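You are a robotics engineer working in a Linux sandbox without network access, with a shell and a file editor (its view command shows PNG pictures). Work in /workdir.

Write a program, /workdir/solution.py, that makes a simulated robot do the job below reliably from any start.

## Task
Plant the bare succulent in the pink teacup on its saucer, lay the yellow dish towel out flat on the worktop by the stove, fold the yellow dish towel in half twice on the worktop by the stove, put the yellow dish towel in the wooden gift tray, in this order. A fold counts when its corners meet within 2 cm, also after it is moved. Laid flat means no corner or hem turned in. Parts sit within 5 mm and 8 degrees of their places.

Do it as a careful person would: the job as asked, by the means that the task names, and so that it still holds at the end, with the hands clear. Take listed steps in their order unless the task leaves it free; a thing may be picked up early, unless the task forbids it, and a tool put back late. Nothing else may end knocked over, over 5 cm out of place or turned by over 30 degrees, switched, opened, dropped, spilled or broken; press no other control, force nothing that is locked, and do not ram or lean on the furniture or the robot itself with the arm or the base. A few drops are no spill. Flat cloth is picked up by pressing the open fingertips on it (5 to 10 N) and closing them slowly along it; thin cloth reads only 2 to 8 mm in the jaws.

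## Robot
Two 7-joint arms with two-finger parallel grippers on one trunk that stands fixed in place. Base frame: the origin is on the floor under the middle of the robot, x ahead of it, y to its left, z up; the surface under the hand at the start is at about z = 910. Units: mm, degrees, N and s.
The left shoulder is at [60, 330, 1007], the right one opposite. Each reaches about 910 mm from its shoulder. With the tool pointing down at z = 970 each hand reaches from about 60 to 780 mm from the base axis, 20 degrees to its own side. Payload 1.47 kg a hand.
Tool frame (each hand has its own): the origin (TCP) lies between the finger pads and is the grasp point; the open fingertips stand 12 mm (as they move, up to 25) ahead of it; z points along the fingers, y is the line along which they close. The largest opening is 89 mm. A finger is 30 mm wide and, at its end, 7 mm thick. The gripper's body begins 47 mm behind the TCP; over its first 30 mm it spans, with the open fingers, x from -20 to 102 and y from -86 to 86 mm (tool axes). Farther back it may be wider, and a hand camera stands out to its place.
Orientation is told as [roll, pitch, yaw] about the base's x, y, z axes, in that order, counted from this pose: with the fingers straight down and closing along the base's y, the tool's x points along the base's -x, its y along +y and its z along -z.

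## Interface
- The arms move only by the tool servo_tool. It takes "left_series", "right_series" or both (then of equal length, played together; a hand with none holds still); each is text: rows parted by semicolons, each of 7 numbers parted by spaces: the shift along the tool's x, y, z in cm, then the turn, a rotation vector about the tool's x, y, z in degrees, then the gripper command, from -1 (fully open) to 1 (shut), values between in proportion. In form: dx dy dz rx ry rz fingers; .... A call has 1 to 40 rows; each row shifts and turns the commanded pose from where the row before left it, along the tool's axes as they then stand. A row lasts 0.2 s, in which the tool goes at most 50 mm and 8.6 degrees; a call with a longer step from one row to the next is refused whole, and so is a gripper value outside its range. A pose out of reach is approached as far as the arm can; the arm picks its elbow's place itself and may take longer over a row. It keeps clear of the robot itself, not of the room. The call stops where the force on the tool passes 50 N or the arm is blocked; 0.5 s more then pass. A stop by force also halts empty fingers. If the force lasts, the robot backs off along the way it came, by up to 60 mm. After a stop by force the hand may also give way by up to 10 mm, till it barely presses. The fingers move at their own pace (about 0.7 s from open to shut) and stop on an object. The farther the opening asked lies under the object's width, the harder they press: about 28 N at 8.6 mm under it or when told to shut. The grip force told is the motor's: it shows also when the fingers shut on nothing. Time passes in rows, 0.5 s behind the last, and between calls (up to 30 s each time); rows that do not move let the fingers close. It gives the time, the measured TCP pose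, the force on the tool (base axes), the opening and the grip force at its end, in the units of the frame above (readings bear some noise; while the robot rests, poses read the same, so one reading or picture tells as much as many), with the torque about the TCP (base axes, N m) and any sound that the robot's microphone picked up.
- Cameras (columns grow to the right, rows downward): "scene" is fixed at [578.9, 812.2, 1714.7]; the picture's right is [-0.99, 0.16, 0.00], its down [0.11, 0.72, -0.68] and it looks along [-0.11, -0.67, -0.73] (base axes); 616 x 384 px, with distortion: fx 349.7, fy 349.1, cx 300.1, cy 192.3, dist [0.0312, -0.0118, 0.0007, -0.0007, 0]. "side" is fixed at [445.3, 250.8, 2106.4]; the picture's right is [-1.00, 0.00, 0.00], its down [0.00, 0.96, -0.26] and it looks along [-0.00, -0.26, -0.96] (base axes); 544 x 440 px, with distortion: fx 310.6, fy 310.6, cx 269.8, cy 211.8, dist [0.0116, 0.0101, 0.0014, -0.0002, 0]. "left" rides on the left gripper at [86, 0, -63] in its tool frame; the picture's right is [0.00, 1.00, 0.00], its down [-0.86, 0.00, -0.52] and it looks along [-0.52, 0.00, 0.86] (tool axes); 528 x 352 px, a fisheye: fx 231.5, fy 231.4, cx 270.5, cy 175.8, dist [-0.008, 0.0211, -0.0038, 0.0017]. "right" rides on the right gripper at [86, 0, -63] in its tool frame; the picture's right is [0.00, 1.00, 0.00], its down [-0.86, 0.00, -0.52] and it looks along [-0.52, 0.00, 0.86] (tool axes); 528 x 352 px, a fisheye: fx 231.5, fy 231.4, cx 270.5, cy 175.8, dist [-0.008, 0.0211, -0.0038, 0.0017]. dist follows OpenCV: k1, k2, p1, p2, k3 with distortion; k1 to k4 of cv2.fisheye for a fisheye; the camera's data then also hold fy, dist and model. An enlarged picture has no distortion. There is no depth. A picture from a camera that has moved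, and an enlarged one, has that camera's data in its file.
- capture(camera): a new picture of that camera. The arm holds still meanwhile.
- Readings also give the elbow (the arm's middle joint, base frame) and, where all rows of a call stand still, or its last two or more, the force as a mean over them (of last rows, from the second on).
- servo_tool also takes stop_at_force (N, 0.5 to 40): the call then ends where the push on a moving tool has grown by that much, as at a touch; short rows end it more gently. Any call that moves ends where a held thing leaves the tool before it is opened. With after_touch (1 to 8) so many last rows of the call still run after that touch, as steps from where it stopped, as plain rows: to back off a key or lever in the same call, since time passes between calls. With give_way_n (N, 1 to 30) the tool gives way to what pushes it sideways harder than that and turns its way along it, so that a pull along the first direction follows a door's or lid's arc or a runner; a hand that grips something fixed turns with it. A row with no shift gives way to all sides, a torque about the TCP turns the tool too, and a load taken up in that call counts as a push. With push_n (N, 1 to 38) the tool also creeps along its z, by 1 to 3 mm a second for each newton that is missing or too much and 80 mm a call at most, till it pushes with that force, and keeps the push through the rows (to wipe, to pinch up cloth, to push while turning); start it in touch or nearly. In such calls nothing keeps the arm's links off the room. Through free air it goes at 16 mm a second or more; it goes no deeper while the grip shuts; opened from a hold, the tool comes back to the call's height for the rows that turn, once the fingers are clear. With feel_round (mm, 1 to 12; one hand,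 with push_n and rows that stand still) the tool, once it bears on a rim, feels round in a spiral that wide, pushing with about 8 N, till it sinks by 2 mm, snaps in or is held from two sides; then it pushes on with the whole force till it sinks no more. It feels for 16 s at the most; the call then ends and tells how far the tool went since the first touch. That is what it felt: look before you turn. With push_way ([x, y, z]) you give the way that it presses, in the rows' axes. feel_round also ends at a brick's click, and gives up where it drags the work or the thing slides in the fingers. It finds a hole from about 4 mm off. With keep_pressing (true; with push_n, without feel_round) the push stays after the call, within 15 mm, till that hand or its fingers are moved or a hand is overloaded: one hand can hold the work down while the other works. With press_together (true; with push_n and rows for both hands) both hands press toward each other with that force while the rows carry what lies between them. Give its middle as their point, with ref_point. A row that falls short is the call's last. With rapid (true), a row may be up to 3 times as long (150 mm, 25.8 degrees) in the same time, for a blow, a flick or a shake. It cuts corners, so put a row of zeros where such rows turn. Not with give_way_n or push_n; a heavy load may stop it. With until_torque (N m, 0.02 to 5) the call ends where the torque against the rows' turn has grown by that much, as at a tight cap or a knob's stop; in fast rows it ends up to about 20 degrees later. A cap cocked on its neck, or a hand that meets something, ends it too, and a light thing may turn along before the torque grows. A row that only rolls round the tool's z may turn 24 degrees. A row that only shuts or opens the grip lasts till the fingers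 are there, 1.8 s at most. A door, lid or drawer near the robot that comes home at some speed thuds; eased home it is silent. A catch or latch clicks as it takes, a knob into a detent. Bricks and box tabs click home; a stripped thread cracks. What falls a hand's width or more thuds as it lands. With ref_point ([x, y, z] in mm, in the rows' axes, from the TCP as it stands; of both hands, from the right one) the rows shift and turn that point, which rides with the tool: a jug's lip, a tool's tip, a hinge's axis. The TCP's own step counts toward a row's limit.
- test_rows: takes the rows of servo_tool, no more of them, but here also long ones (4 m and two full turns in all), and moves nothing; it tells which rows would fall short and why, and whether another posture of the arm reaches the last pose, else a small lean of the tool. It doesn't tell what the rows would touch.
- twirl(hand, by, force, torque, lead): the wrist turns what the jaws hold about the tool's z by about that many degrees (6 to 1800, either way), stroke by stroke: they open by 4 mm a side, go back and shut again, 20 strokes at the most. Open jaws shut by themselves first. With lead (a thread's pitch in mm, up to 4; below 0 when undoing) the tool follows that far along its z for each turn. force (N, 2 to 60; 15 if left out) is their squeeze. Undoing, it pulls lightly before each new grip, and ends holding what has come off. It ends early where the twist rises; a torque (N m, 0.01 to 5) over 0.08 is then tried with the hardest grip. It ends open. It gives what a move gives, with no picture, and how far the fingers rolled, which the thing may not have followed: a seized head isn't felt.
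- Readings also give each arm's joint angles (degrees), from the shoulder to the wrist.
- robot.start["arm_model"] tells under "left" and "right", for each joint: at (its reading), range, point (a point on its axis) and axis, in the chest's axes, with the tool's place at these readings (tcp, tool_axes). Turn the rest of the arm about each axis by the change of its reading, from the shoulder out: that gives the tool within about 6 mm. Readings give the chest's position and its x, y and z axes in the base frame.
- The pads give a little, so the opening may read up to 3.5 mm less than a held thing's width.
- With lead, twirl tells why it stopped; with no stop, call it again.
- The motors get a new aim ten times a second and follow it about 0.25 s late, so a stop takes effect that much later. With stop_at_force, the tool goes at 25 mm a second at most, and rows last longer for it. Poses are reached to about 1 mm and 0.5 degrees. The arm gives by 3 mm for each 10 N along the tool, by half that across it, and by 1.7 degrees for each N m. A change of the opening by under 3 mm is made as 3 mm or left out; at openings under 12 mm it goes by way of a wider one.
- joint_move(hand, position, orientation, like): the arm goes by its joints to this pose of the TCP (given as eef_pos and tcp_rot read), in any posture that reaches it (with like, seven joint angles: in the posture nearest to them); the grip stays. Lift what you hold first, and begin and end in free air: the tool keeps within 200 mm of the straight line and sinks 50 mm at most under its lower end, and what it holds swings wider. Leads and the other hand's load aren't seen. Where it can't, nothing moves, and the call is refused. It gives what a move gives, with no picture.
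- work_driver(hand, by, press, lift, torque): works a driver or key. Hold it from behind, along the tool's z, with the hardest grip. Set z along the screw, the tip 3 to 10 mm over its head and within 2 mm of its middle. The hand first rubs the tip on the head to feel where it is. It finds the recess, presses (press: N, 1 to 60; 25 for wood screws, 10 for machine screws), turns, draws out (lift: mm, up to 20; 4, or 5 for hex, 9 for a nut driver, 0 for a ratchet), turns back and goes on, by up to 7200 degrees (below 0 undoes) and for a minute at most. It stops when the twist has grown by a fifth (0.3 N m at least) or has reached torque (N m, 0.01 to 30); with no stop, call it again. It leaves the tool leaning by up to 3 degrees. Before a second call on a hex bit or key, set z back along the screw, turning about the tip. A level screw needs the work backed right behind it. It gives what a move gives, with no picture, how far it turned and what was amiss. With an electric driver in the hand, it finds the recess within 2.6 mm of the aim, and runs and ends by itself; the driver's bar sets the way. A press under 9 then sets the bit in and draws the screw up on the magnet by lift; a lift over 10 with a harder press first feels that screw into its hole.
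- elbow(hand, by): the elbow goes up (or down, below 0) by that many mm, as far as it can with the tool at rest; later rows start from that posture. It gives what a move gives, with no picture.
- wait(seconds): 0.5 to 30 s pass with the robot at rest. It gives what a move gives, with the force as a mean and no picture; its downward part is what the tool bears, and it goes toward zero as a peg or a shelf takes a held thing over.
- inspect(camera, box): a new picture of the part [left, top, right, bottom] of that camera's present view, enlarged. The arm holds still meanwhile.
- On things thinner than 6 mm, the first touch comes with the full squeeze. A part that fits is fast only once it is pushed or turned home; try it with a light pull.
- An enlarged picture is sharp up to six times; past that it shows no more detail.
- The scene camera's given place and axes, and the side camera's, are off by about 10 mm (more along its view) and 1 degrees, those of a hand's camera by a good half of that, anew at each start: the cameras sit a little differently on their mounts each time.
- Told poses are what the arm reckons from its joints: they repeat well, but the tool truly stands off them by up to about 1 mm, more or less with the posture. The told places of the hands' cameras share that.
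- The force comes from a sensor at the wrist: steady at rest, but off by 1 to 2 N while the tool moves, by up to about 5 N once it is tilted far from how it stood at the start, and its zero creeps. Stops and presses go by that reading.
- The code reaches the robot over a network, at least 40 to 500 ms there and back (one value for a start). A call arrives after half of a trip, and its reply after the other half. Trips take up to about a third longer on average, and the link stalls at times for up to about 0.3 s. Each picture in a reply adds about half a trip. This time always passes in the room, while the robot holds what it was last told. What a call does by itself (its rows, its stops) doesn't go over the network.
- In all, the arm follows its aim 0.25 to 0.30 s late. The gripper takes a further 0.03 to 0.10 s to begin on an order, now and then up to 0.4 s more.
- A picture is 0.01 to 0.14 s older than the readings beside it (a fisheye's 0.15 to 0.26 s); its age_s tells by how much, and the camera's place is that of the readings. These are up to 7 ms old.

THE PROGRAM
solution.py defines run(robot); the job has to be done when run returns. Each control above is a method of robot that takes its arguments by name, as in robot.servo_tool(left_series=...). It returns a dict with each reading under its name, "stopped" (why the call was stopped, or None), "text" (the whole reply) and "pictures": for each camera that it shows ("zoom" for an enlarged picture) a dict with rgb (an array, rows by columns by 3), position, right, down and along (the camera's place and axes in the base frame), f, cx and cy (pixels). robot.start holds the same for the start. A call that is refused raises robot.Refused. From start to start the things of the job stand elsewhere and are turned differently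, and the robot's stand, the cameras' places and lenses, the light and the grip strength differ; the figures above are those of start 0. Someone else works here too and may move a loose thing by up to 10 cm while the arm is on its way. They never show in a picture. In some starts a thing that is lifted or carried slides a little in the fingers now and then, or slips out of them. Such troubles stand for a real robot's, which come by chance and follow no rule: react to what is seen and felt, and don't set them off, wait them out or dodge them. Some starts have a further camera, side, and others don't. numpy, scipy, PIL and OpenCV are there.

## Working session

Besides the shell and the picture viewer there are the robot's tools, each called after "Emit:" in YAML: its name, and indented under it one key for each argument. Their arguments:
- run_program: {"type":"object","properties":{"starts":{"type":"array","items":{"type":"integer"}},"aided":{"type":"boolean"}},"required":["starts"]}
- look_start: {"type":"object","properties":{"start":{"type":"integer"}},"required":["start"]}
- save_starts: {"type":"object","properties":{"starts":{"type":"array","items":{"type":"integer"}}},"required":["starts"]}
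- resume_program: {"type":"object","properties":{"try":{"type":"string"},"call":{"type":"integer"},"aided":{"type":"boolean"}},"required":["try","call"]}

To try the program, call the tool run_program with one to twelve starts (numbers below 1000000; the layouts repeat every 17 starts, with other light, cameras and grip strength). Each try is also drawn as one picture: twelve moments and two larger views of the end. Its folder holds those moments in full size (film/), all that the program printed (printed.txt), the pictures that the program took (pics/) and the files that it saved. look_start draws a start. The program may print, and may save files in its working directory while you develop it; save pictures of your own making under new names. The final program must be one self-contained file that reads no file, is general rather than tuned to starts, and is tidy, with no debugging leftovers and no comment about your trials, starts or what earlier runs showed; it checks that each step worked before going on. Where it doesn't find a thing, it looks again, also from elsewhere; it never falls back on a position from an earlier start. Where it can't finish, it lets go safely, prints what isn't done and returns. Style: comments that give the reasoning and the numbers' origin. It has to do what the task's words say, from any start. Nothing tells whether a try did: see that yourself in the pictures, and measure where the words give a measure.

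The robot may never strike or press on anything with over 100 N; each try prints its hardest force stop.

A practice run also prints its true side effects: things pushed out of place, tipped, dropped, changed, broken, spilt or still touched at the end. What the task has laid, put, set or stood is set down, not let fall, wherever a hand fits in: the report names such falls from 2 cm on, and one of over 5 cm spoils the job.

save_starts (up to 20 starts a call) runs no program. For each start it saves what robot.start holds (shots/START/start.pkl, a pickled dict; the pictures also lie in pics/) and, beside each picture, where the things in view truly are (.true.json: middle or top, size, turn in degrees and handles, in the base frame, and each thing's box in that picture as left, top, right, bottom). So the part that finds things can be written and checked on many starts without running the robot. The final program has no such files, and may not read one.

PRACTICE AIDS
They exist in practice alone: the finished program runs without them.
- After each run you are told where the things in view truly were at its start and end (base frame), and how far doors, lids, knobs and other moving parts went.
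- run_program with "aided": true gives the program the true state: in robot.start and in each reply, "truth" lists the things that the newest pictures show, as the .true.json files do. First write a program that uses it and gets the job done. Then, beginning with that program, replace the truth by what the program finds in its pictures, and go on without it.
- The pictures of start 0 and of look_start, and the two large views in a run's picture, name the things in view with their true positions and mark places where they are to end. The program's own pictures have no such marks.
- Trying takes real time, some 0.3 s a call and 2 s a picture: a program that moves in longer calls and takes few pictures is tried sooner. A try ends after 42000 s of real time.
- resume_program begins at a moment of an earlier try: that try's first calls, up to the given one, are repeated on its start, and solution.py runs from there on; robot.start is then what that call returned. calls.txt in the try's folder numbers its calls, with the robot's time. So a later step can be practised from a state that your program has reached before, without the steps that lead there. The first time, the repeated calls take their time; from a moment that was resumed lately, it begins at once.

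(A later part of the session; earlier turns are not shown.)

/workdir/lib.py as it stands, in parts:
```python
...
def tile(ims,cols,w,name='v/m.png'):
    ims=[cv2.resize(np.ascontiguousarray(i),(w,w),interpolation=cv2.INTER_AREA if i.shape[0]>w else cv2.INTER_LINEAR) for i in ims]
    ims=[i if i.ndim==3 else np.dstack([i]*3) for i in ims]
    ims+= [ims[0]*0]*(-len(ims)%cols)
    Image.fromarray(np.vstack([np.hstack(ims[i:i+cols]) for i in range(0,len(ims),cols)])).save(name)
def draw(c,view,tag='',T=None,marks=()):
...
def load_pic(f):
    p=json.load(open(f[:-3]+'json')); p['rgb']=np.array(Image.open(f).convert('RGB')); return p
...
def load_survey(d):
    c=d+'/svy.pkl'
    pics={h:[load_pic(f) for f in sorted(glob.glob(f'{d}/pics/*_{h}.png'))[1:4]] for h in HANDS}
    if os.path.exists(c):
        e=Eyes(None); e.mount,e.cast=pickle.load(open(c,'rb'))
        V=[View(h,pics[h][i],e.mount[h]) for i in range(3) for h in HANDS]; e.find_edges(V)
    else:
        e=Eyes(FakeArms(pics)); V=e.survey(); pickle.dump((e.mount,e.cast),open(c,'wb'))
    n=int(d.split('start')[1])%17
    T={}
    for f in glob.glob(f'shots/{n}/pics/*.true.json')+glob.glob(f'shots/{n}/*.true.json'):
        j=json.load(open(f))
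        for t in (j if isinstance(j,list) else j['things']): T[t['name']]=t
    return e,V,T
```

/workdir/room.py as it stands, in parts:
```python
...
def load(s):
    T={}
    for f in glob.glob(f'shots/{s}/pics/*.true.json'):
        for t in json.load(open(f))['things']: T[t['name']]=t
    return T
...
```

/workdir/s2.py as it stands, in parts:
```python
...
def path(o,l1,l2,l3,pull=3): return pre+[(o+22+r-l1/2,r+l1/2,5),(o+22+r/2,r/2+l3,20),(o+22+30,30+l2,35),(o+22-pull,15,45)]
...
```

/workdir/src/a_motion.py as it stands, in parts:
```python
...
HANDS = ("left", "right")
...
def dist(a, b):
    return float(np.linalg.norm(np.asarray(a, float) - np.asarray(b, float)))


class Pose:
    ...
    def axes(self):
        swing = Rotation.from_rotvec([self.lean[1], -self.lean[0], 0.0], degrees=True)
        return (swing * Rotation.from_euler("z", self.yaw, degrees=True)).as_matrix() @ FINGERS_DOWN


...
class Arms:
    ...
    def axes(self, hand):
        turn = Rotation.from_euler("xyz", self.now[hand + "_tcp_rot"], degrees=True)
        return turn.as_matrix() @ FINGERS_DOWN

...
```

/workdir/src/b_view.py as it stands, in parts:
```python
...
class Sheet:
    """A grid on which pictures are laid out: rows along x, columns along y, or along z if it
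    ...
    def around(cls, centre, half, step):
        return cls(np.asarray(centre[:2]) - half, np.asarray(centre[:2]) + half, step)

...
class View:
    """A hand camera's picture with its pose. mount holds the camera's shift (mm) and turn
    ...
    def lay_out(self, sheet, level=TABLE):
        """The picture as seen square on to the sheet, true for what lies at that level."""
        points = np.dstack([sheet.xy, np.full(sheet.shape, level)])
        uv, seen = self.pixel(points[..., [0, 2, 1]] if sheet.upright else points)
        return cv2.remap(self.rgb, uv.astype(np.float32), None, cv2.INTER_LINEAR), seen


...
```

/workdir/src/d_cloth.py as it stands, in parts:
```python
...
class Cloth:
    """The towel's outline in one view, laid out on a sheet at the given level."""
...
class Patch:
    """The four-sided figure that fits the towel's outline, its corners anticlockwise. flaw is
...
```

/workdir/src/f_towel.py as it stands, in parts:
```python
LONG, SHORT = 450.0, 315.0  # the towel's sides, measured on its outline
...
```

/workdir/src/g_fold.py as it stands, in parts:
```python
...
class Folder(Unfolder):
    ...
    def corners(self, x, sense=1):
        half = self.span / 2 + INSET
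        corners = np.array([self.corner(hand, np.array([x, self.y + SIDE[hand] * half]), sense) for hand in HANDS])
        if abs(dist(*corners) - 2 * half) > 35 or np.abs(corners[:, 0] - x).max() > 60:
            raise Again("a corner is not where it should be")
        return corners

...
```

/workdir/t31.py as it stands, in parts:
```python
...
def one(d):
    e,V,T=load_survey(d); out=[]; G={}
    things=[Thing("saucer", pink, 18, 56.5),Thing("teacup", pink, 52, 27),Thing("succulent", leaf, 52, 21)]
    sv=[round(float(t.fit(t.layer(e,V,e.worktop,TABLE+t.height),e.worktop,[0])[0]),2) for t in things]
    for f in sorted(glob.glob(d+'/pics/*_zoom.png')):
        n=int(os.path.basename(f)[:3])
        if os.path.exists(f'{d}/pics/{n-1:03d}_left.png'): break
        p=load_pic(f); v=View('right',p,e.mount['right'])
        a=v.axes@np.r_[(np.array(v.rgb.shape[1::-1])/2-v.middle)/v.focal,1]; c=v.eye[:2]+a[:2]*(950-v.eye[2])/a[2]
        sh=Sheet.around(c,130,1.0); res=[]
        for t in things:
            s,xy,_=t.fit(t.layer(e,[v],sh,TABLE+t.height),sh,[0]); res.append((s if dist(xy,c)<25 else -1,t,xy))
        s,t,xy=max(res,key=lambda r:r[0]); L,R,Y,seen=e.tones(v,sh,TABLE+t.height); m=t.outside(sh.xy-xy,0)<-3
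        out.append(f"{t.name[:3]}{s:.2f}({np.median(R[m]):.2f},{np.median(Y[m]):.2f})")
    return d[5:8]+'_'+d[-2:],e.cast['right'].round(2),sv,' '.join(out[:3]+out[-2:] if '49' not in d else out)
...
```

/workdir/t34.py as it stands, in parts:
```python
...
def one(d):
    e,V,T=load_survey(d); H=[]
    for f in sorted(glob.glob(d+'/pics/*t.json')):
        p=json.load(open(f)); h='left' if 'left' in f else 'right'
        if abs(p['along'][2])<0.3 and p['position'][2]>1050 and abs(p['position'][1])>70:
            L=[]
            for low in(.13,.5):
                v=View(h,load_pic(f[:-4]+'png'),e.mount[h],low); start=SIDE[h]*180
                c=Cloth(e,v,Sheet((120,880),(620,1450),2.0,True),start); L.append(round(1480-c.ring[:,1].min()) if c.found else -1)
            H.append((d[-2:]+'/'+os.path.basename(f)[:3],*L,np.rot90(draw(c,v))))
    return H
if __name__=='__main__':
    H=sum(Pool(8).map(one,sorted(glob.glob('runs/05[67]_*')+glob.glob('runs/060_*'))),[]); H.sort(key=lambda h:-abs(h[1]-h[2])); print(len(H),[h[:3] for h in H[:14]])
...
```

View /workdir/v/m.png

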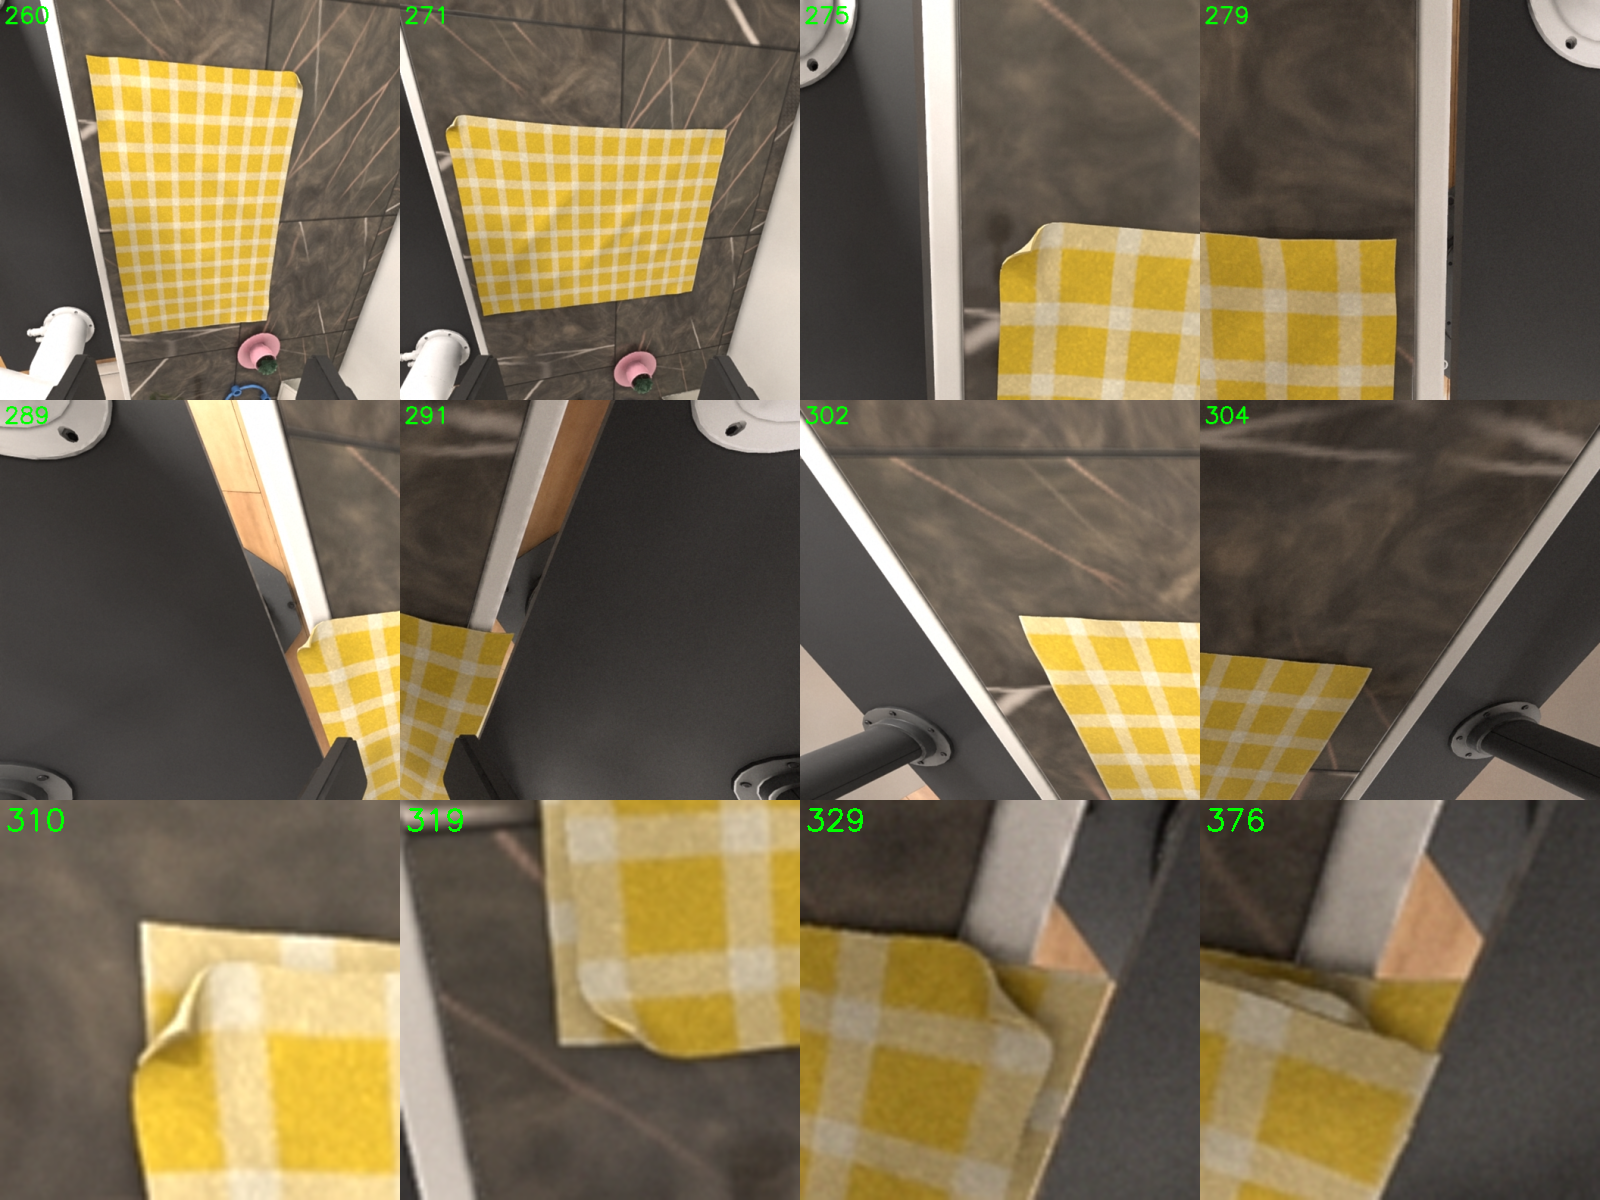

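```bash
cd /workdir && cat > t35.py <<'E'
# the standing-corner test on every close-up from above that earlier tries took
from lib import *
from multiprocessing import Pool
import sys
def local(cl,end,inward):
    """gap between the meeting point of the two hems and the outline"""
    ring=cl.ring; i=np.argmin(np.linalg.norm(ring-end,axis=1)); lines=[]
    for sign in (1,-1):
        arm=ring[(i+sign*np.arange(16,36))%len(ring)]
        lines.append((arm.mean(0),np.linalg.svd(arm-arm.mean(0))[2][0]))
    (p,u),(q,v)=lines
    meet=p+u*np.linalg.lstsq(np.c_[u,-v],q-p,rcond=None)[0][0]
    return meet,cdist([meet],ring).min()
def one(d):
    e,V,T=load_survey(d); e.cast=pickle.load(open(d+'/svy.pkl','rb'))[1]
    out=[];P=None
    for f in sorted(glob.glob(d+'/pics/*_zoom.png')):
        n=int(os.path.basename(f)[:3]); p=load_pic(f)
        h='left' if os.path.exists(f'{d}/pics/{n-1:03d}_left.png') else 'right'
        v=View(h,p,e.mount[h]); a=v.axes@np.r_[(np.array(v.rgb.shape[1::-1])/2-v.middle)/v.focal,1]; c=v.eye[:2]+a[:2]*(910-v.eye[2])/a[2]
        if h=='left' and p['position'][2]>1340:
            cl=Cloth(e,v,Sheet.around(c,280,1.0)); P=Patch(cl) if cl.area>0.5*LONG*SHORT else None; A=cl.area/LONG/SHORT; ov=cl
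        elif P is not None and abs(p['position'][2]-1160)<6 and a[2]<-.9:
            end=P.hems[0][HANDS.index(h)]
            if dist(end,c)>25: continue
            cl=Cloth(e,v,Sheet.around(end,90,1.0))
            if not cl.found: continue
            meet,g=local(cl,end,0)
            old=cdist([end],cl.ring).min()
            out.append((d[5:8]+'/'+d[-2:],n,h,old,g,dist(meet,end),P.flaw,A,draw(cl,v,f'{d[-2:]}#{n} {old:.0f} {g:.1f}',marks=[end,meet])))
    return out
if __name__=='__main__':
    R=sum(Pool(8).map(one,sorted(sum((glob.glob(f'runs/{k}_*') for k in sys.argv[1:]),[]))),[])
    pickle.dump(R,open('/tmp/corners.pkl','wb'))
    R.sort(key=lambda r:-r[4]); print(len(R))
    for r in R[:40]: print(r[0],r[1],r[2],*[f'{x:.1f}' for x in r[3:8]])
    print(np.percentile([r[4] for r in R],[10,50,75,90]))
    tile([r[8] for r in R[:36]],6,260)
E
time python3 t35.py 057 060 062 063
```

```text
159
063/72 275 left 12.1 17.5 7.7 10.7 1.0
057/44 285 left 17.3 14.5 3.5 14.3 1.0
062/59 288 left 7.4 11.7 5.6 7.2 1.0
062/68 216 left 6.5 10.6 4.7 8.7 1.0
060/51 336 left 5.3 8.6 3.3 6.4 1.1
060/49 299 left 11.4 8.1 3.6 13.5 1.0
057/42 391 right 20.0 7.5 14.7 37.1 0.7
057/43 266 right 10.7 7.2 6.4 10.2 1.0
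060/49 266 left 13.8 7.1 7.7 22.1 1.0
062/64 315 left 9.5 6.9 2.8 9.2 1.0
057/37 240 left 25.6 6.8 18.9 25.0 0.8
060/54 298 left 7.1 6.7 2.7 5.7 1.0
062/67 236 left 6.4 6.7 1.0 6.0 1.0
062/64 319 right 12.7 6.5 6.5 9.2 1.0
057/39 355 left 7.9 6.5 3.1 7.3 1.0
062/66 214 left 5.4 6.4 1.3 6.9 1.0
062/68 180 left 8.0 6.1 4.2 8.6 1.0
060/56 702 right 12.9 6.0 7.7 13.3 1.0
060/46 170 left 8.6 5.9 2.7 21.1 1.0
062/65 259 right 8.0 5.9 4.4 5.7 1.0
062/61 183 left 9.8 5.8 4.0 10.5 0.9
057/34 234 right 15.0 5.7 9.2 27.5 0.8
060/46 205 left 9.4 5.7 5.1 7.9 1.0
062/69 232 left 9.4 5.7 4.2 27.0 0.9
057/45 167 left 6.5 5.7 0.9 13.2 1.0
062/60 298 right 7.8 5.6 3.8 7.3 1.0
060/48 307 right 6.7 5.5 4.2 11.2 1.0
063/70 171 left 8.7 5.5 3.3 8.7 0.9
057/34 226 left 19.2 5.4 14.4 27.5 0.8
057/44 256 right 8.2 5.3 3.1 21.9 0.9
060/53 179 left 9.0 5.3 5.0 9.5 1.0
062/61 221 right 12.1 5.3 6.8 9.2 1.0
062/64 169 left 7.6 5.3 2.6 9.8 1.0
062/62 171 left 6.8 5.2 1.8 17.2 1.0
060/55 308 right 7.3 5.1 2.8 8.2 1.0
057/38 287 left 6.7 5.1 5.5 9.0 1.0
060/49 333 left 10.1 5.1 7.8 9.8 1.0
063/71 257 left 8.6 4.9 3.7 7.2 1.0
063/73 244 right 11.7 4.9 7.2 8.1 1.0
057/45 206 right 9.9 4.8 5.1 8.0 1.0
[0.98 3.42 4.75 6.2 ]
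real	1m6.061s
user	2m0.875s
sys	0m7.027s
```

View /workdir/v/m.png

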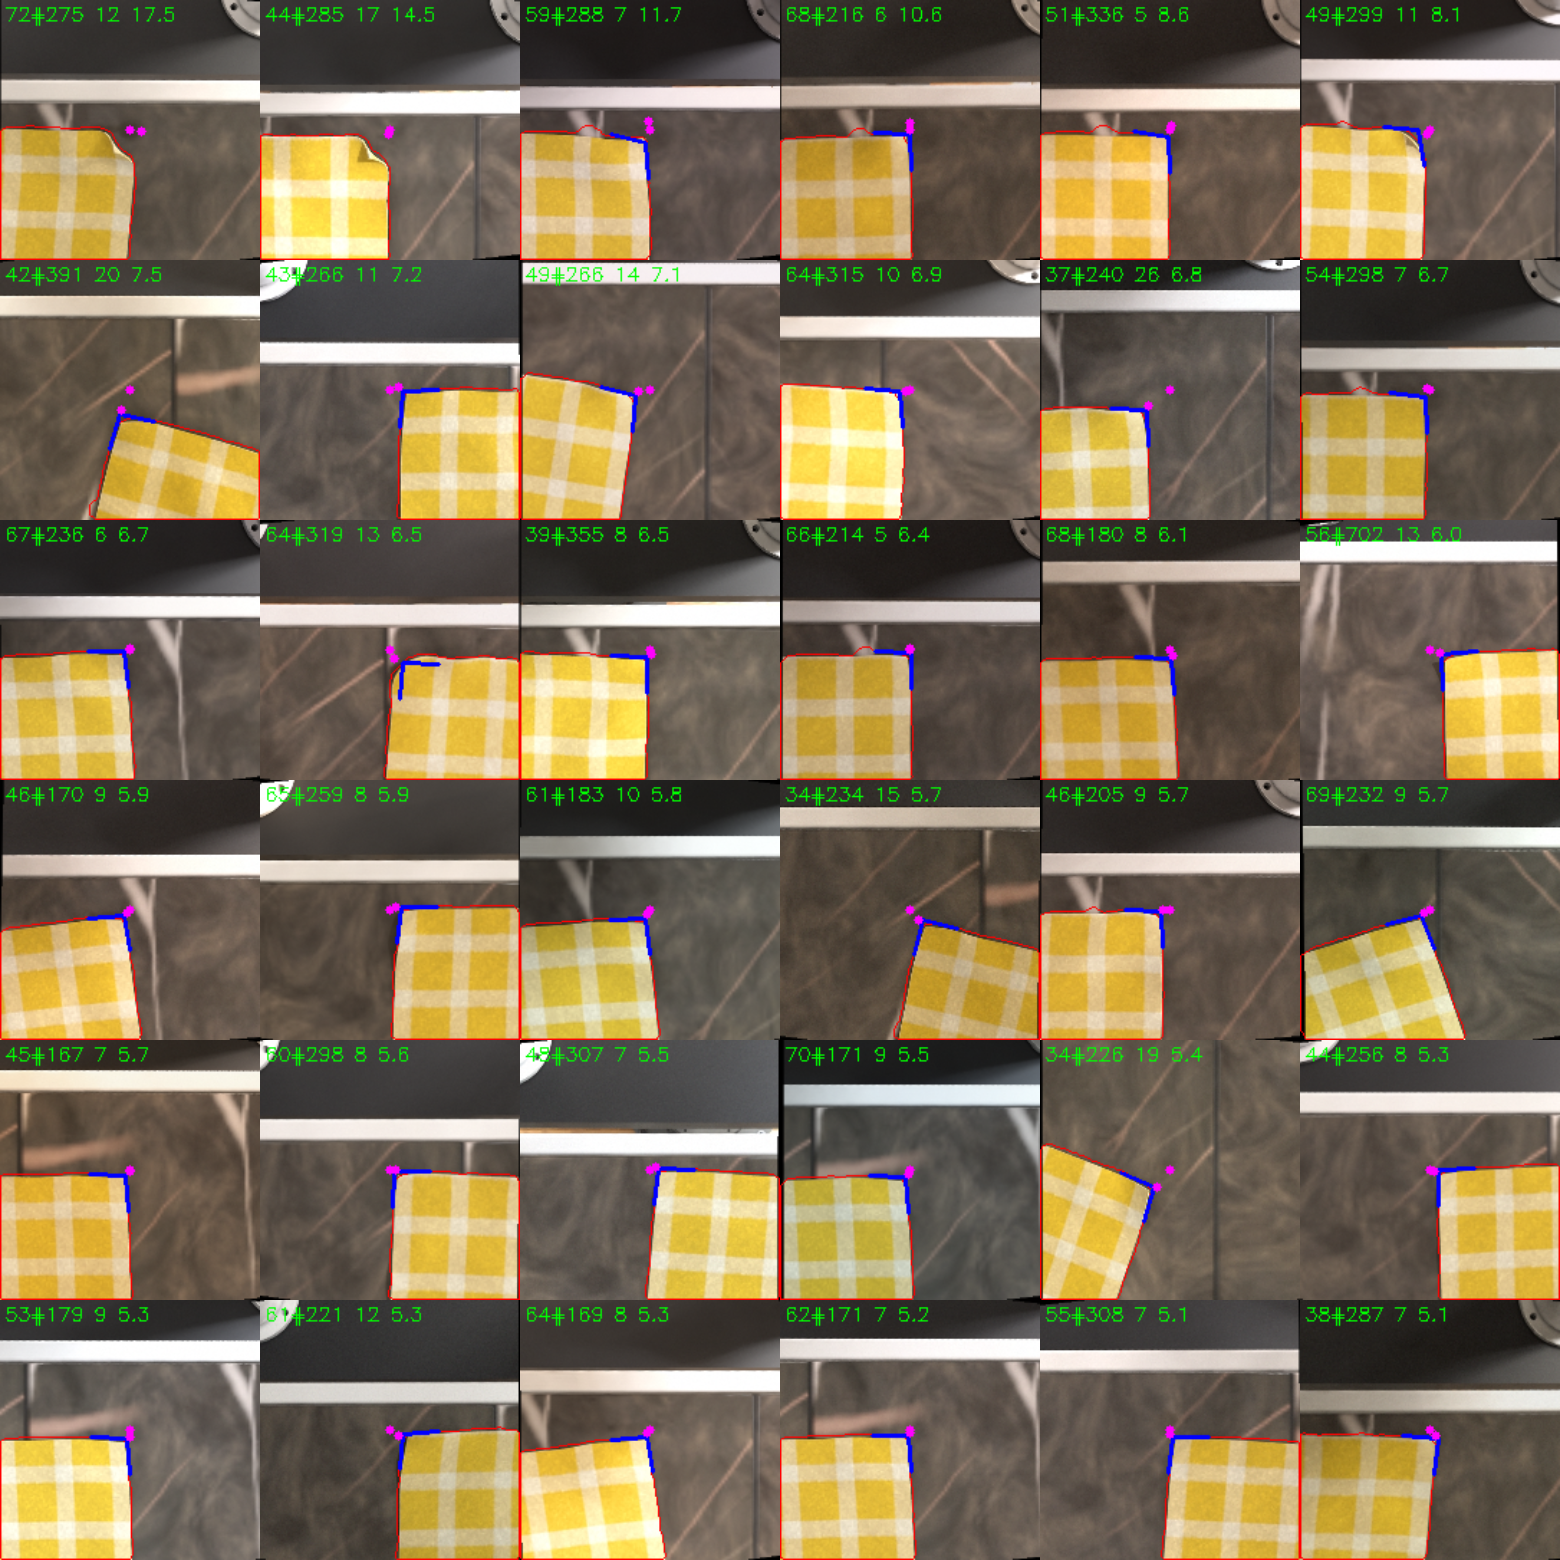

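```bash
cd /workdir && cat > t36.py <<'E'
from lib import *
from multiprocessing import Pool
import sys
def one(d):
    e,V,T=load_survey(d); e.cast=pickle.load(open(d+'/svy.pkl','rb'))[1]
    out=[];P=None;far=None
    for f in sorted(glob.glob(d+'/pics/*_zoom.png')):
        n=int(os.path.basename(f)[:3]); p=load_pic(f)
        h='left' if os.path.exists(f'{d}/pics/{n-1:03d}_left.png') else 'right'
        v=View(h,p,e.mount[h]); a=v.axes@np.r_[(np.array(v.rgb.shape[1::-1])/2-v.middle)/v.focal,1]; c=v.eye[:2]+a[:2]*(910-v.eye[2])/a[2]
        if h=='left' and p['position'][2]>1340:
            cl=Cloth(e,v,Sheet.around(c,280,1.0)); P=Patch(cl) if cl.area>0.5*LONG*SHORT else None; A=cl.area/LONG/SHORT
            if A>.9: far=(d[-2:],[v.lay_out(Sheet.around(q,45,.5),912)[0] for q in np.vstack([P.hems[0],P.hems[2]])],P.corners)
        elif P is not None and abs(p['position'][2]-1160)<6 and a[2]<-.9:
            end=P.hems[0][HANDS.index(h)]
            if dist(end,c)>25: continue
            cl=Cloth(e,v,Sheet.around(end,90,1.0))
            if not cl.found: continue
            ring=cl.ring; near=np.linalg.norm(ring-end,axis=1)<45
            res=[]
            for k in (10,14,20):
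                ahead, behind = np.roll(ring, -k, 0) - ring, np.roll(ring, k, 0) - ring
                ang=np.degrees(np.arctan2(*behind.T[::-1]) - np.arctan2(*ahead.T[::-1])) % 360
                res.append(ang[near].min() if near.any() else 0)
            tips=[t for t in cl.tips() if dist(t.xy,end)<40]
            old=cdist([end],ring).min()
            out.append((d[5:8]+'/'+d[-2:],n,h,old,*res,[int(t.angle) for t in tips],A,draw(cl,v,f'{d[-2:]}#{n} {old:.0f} {res[1]:.0f}',marks=[end])))
    return out,far
if __name__=='__main__':
    Q=Pool(8).map(one,sorted(sum((glob.glob(f'runs/{k}_*') for k in sys.argv[1:]),[])))
    R=sum((q[0] for q in Q),[])
    R.sort(key=lambda r:-r[5]); print(len(R))
    for r in R[:18]: print(r[0],r[1],r[2],*[f'{x:.0f}' for x in r[3:7]],r[7],round(r[8],2))
    print(np.percentile([r[5] for r in R],[10,50,75,90]))
    tile([r[-1] for r in R[:12]],6,260)
    ims=[]
    for _,(s,F,C) in Q:
        for i,im in enumerate(F):
            im=np.ascontiguousarray(im); cv2.putText(im,f'{s} {"nnff"[i]}',(3,20),0,.7,(0,255,0),2); ims.append(im)
    tile(ims,16,110,'v/f.png')
    print(np.array([q[1][2][:,0].max() for q in Q]))
E
time python3 t36.py 057 060 062 063
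```

```text
159
057/44 285 left 17 136 135 119 [] 1.04
063/72 275 left 12 133 133 122 [] 1.03
060/49 299 left 11 133 122 111 [101] 1.03
062/64 319 right 13 133 118 110 [92] 1.03
060/54 303 right 9 121 111 105 [93] 1.04
057/42 391 right 20 117 111 105 [94] 0.74
060/49 266 left 14 114 110 105 [97] 0.96
062/64 315 left 10 117 109 105 [97] 1.03
057/37 240 left 26 114 109 104 [94] 0.85
062/66 214 left 5 108 109 99 [92] 1.03
062/61 221 right 12 114 108 106 [98] 1.03
060/49 333 left 10 114 108 101 [93] 1.02
062/65 259 right 8 112 108 103 [97] 1.02
057/34 226 left 19 112 108 104 [97] 0.83
062/68 216 left 6 111 108 102 [94] 1.04
062/61 183 left 10 111 107 103 [95] 0.94
057/42 384 left 26 113 107 101 [92] 0.74
062/60 298 right 8 114 107 101 [90] 1.03
[ 92.61 100.59 104.45 107.15]
[683.56 705.8  693.84 684.94 678.56 686.8  722.11 691.95 694.55 683.09 681.04 684.39 692.77 683.73 681.86 693.93 684.68 685.14 721.18 685.84 684.89 681.65 682.3  701.96 684.93 680.29 702.21 683.66
 687.34 697.07 699.01 677.9  691.62 693.76 690.94 685.21 685.04 692.89 685.47 683.74 683.01]
real	0m59.430s
user	1m48.922s
sys	0m6.470s
```

View /workdir/v/m.png

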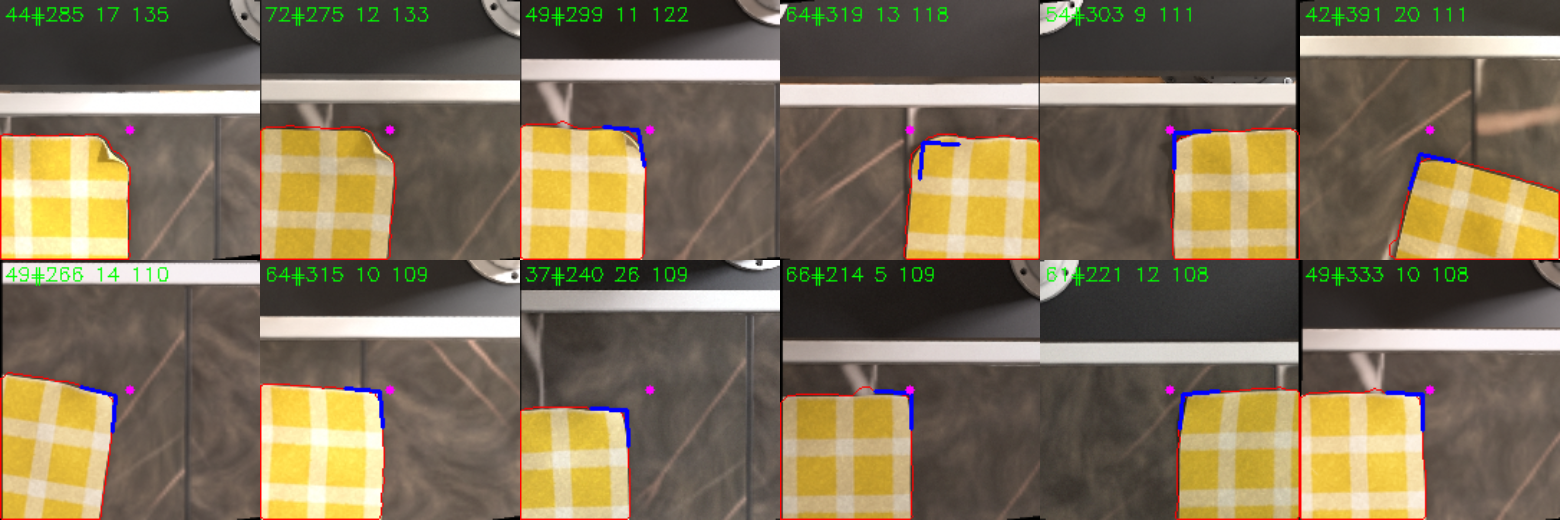

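View /workdir/v/f.png

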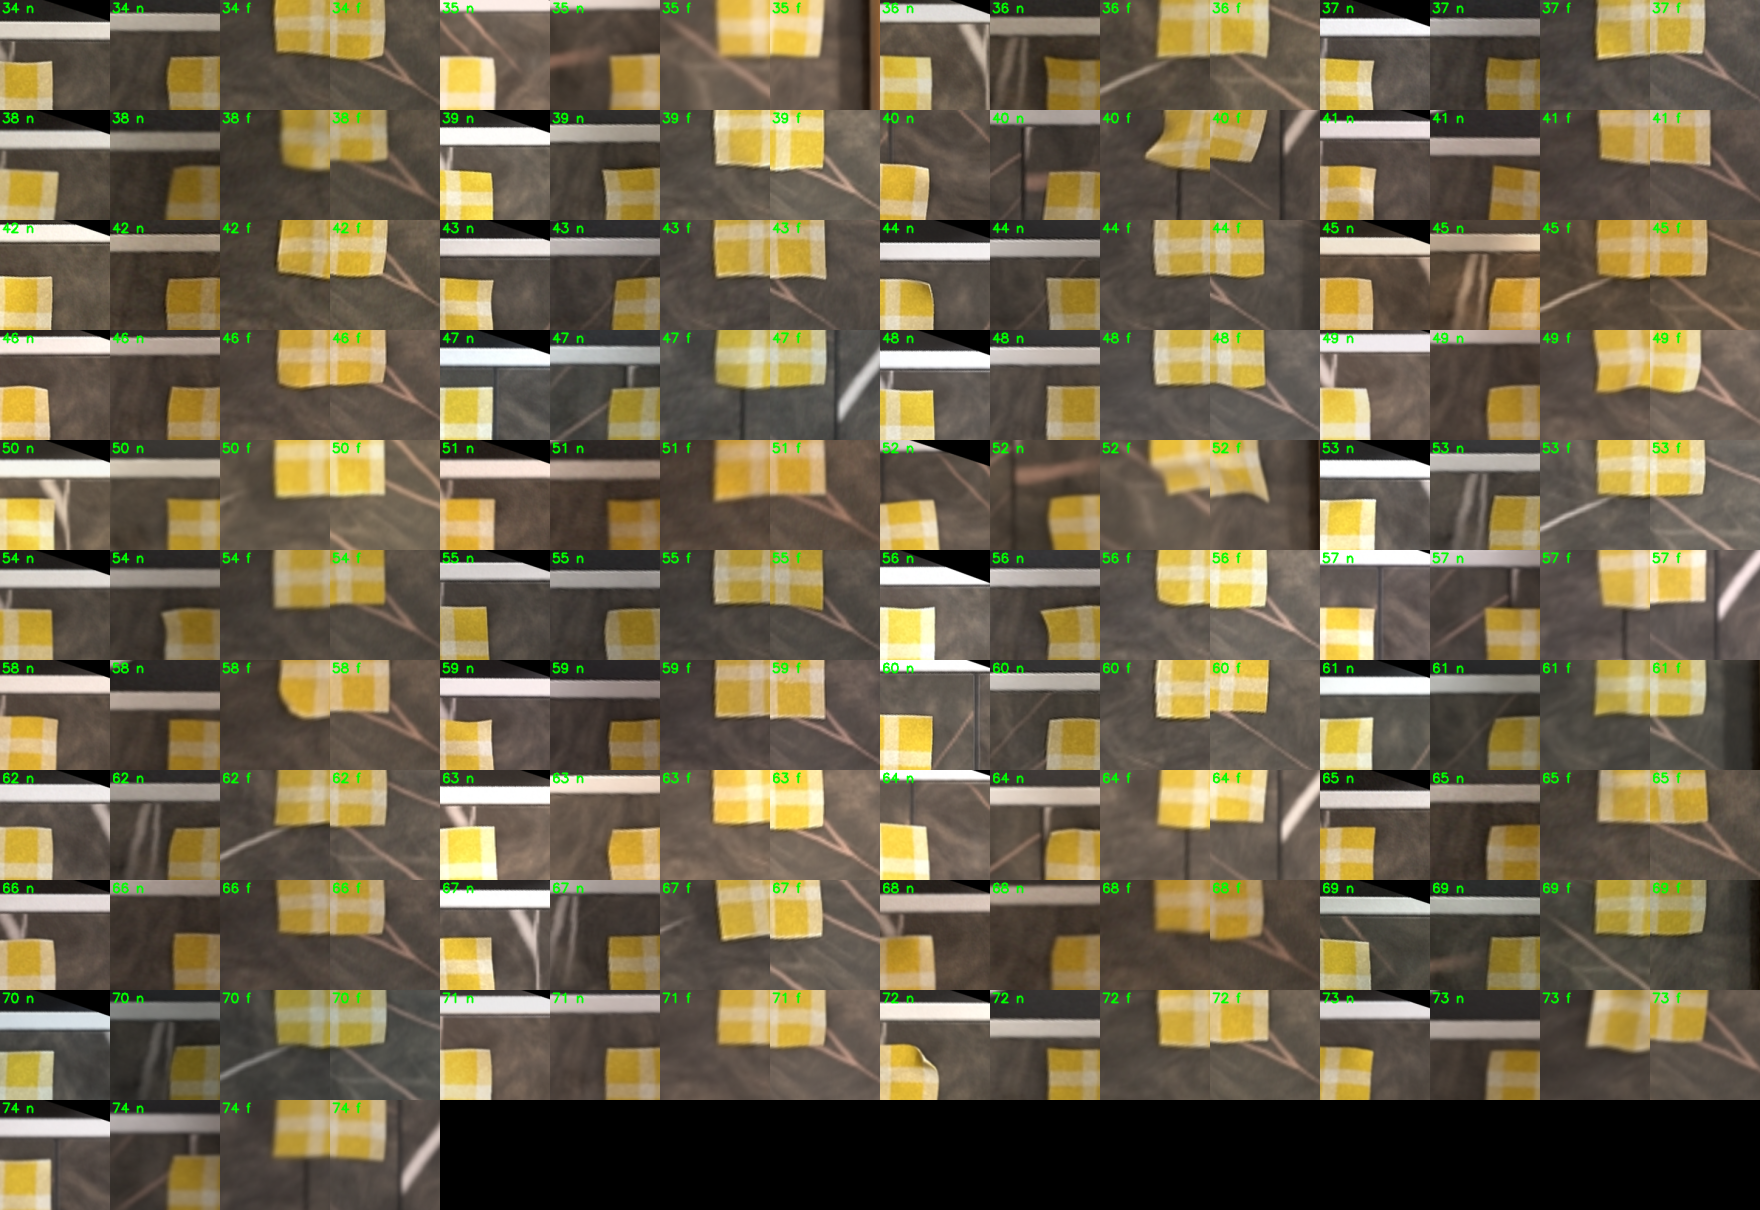

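```bash
cd /workdir && cat > t37.py <<'E'
from lib import *
import sys
d=sys.argv[1]; lo,hi=int(sys.argv[2]),int(sys.argv[3])
ims=[]
for f in sorted(glob.glob(d+'/pics/*_zoom.png')):
    n=int(os.path.basename(f)[:3])
    if lo<=n<=hi:
        im=np.array(Image.open(f).convert('RGB')); cv2.putText(im,str(n),(5,30),0,1,(0,255,0),2); ims.append(im)
print(len(ims)); tile(ims,int(sys.argv[4]),int(sys.argv[5]))
E
ls runs/062_start58/pics | grep zoom.png | tr '\n' ' '; python3 t37.py runs/062_start58 150 420 7 270
```

```text
020_zoom.png 024_zoom.png 027_zoom.png 044_zoom.png 047_zoom.png 050_zoom.png 070_zoom.png 103_zoom.png 106_zoom.png 111_zoom.png 125_zoom.png 129_zoom.png 133_zoom.png 151_zoom.png 154_zoom.png 167_zoom.png 173_zoom.png 176_zoom.png 184_zoom.png 202_zoom.png 205_zoom.png 215_zoom.png 224_zoom.png 226_zoom.png 233_zoom.png 236_zoom.png 245_zoom.png 247_zoom.png 265_zoom.png 268_zoom.png 278_zoom.png 288_zoom.png 296_zoom.png 298_zoom.png 316_zoom.png 321_zoom.png 330_zoom.png 332_zoom.png 347_zoom.png 358_zoom.png 363_zoom.png 367_zoom.png 377_zoom.png 379_zoom.png 390_zoom.png 392_zoom.png 398_zoom.png 407_zoom.png 415_zoom.png 417_zoom.png 425_zoom.png 427_zoom.png 434_zoom.png 442_zoom.png 461_zoom.png 463_zoom.png 479_zoom.png 492_zoom.png 37
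```

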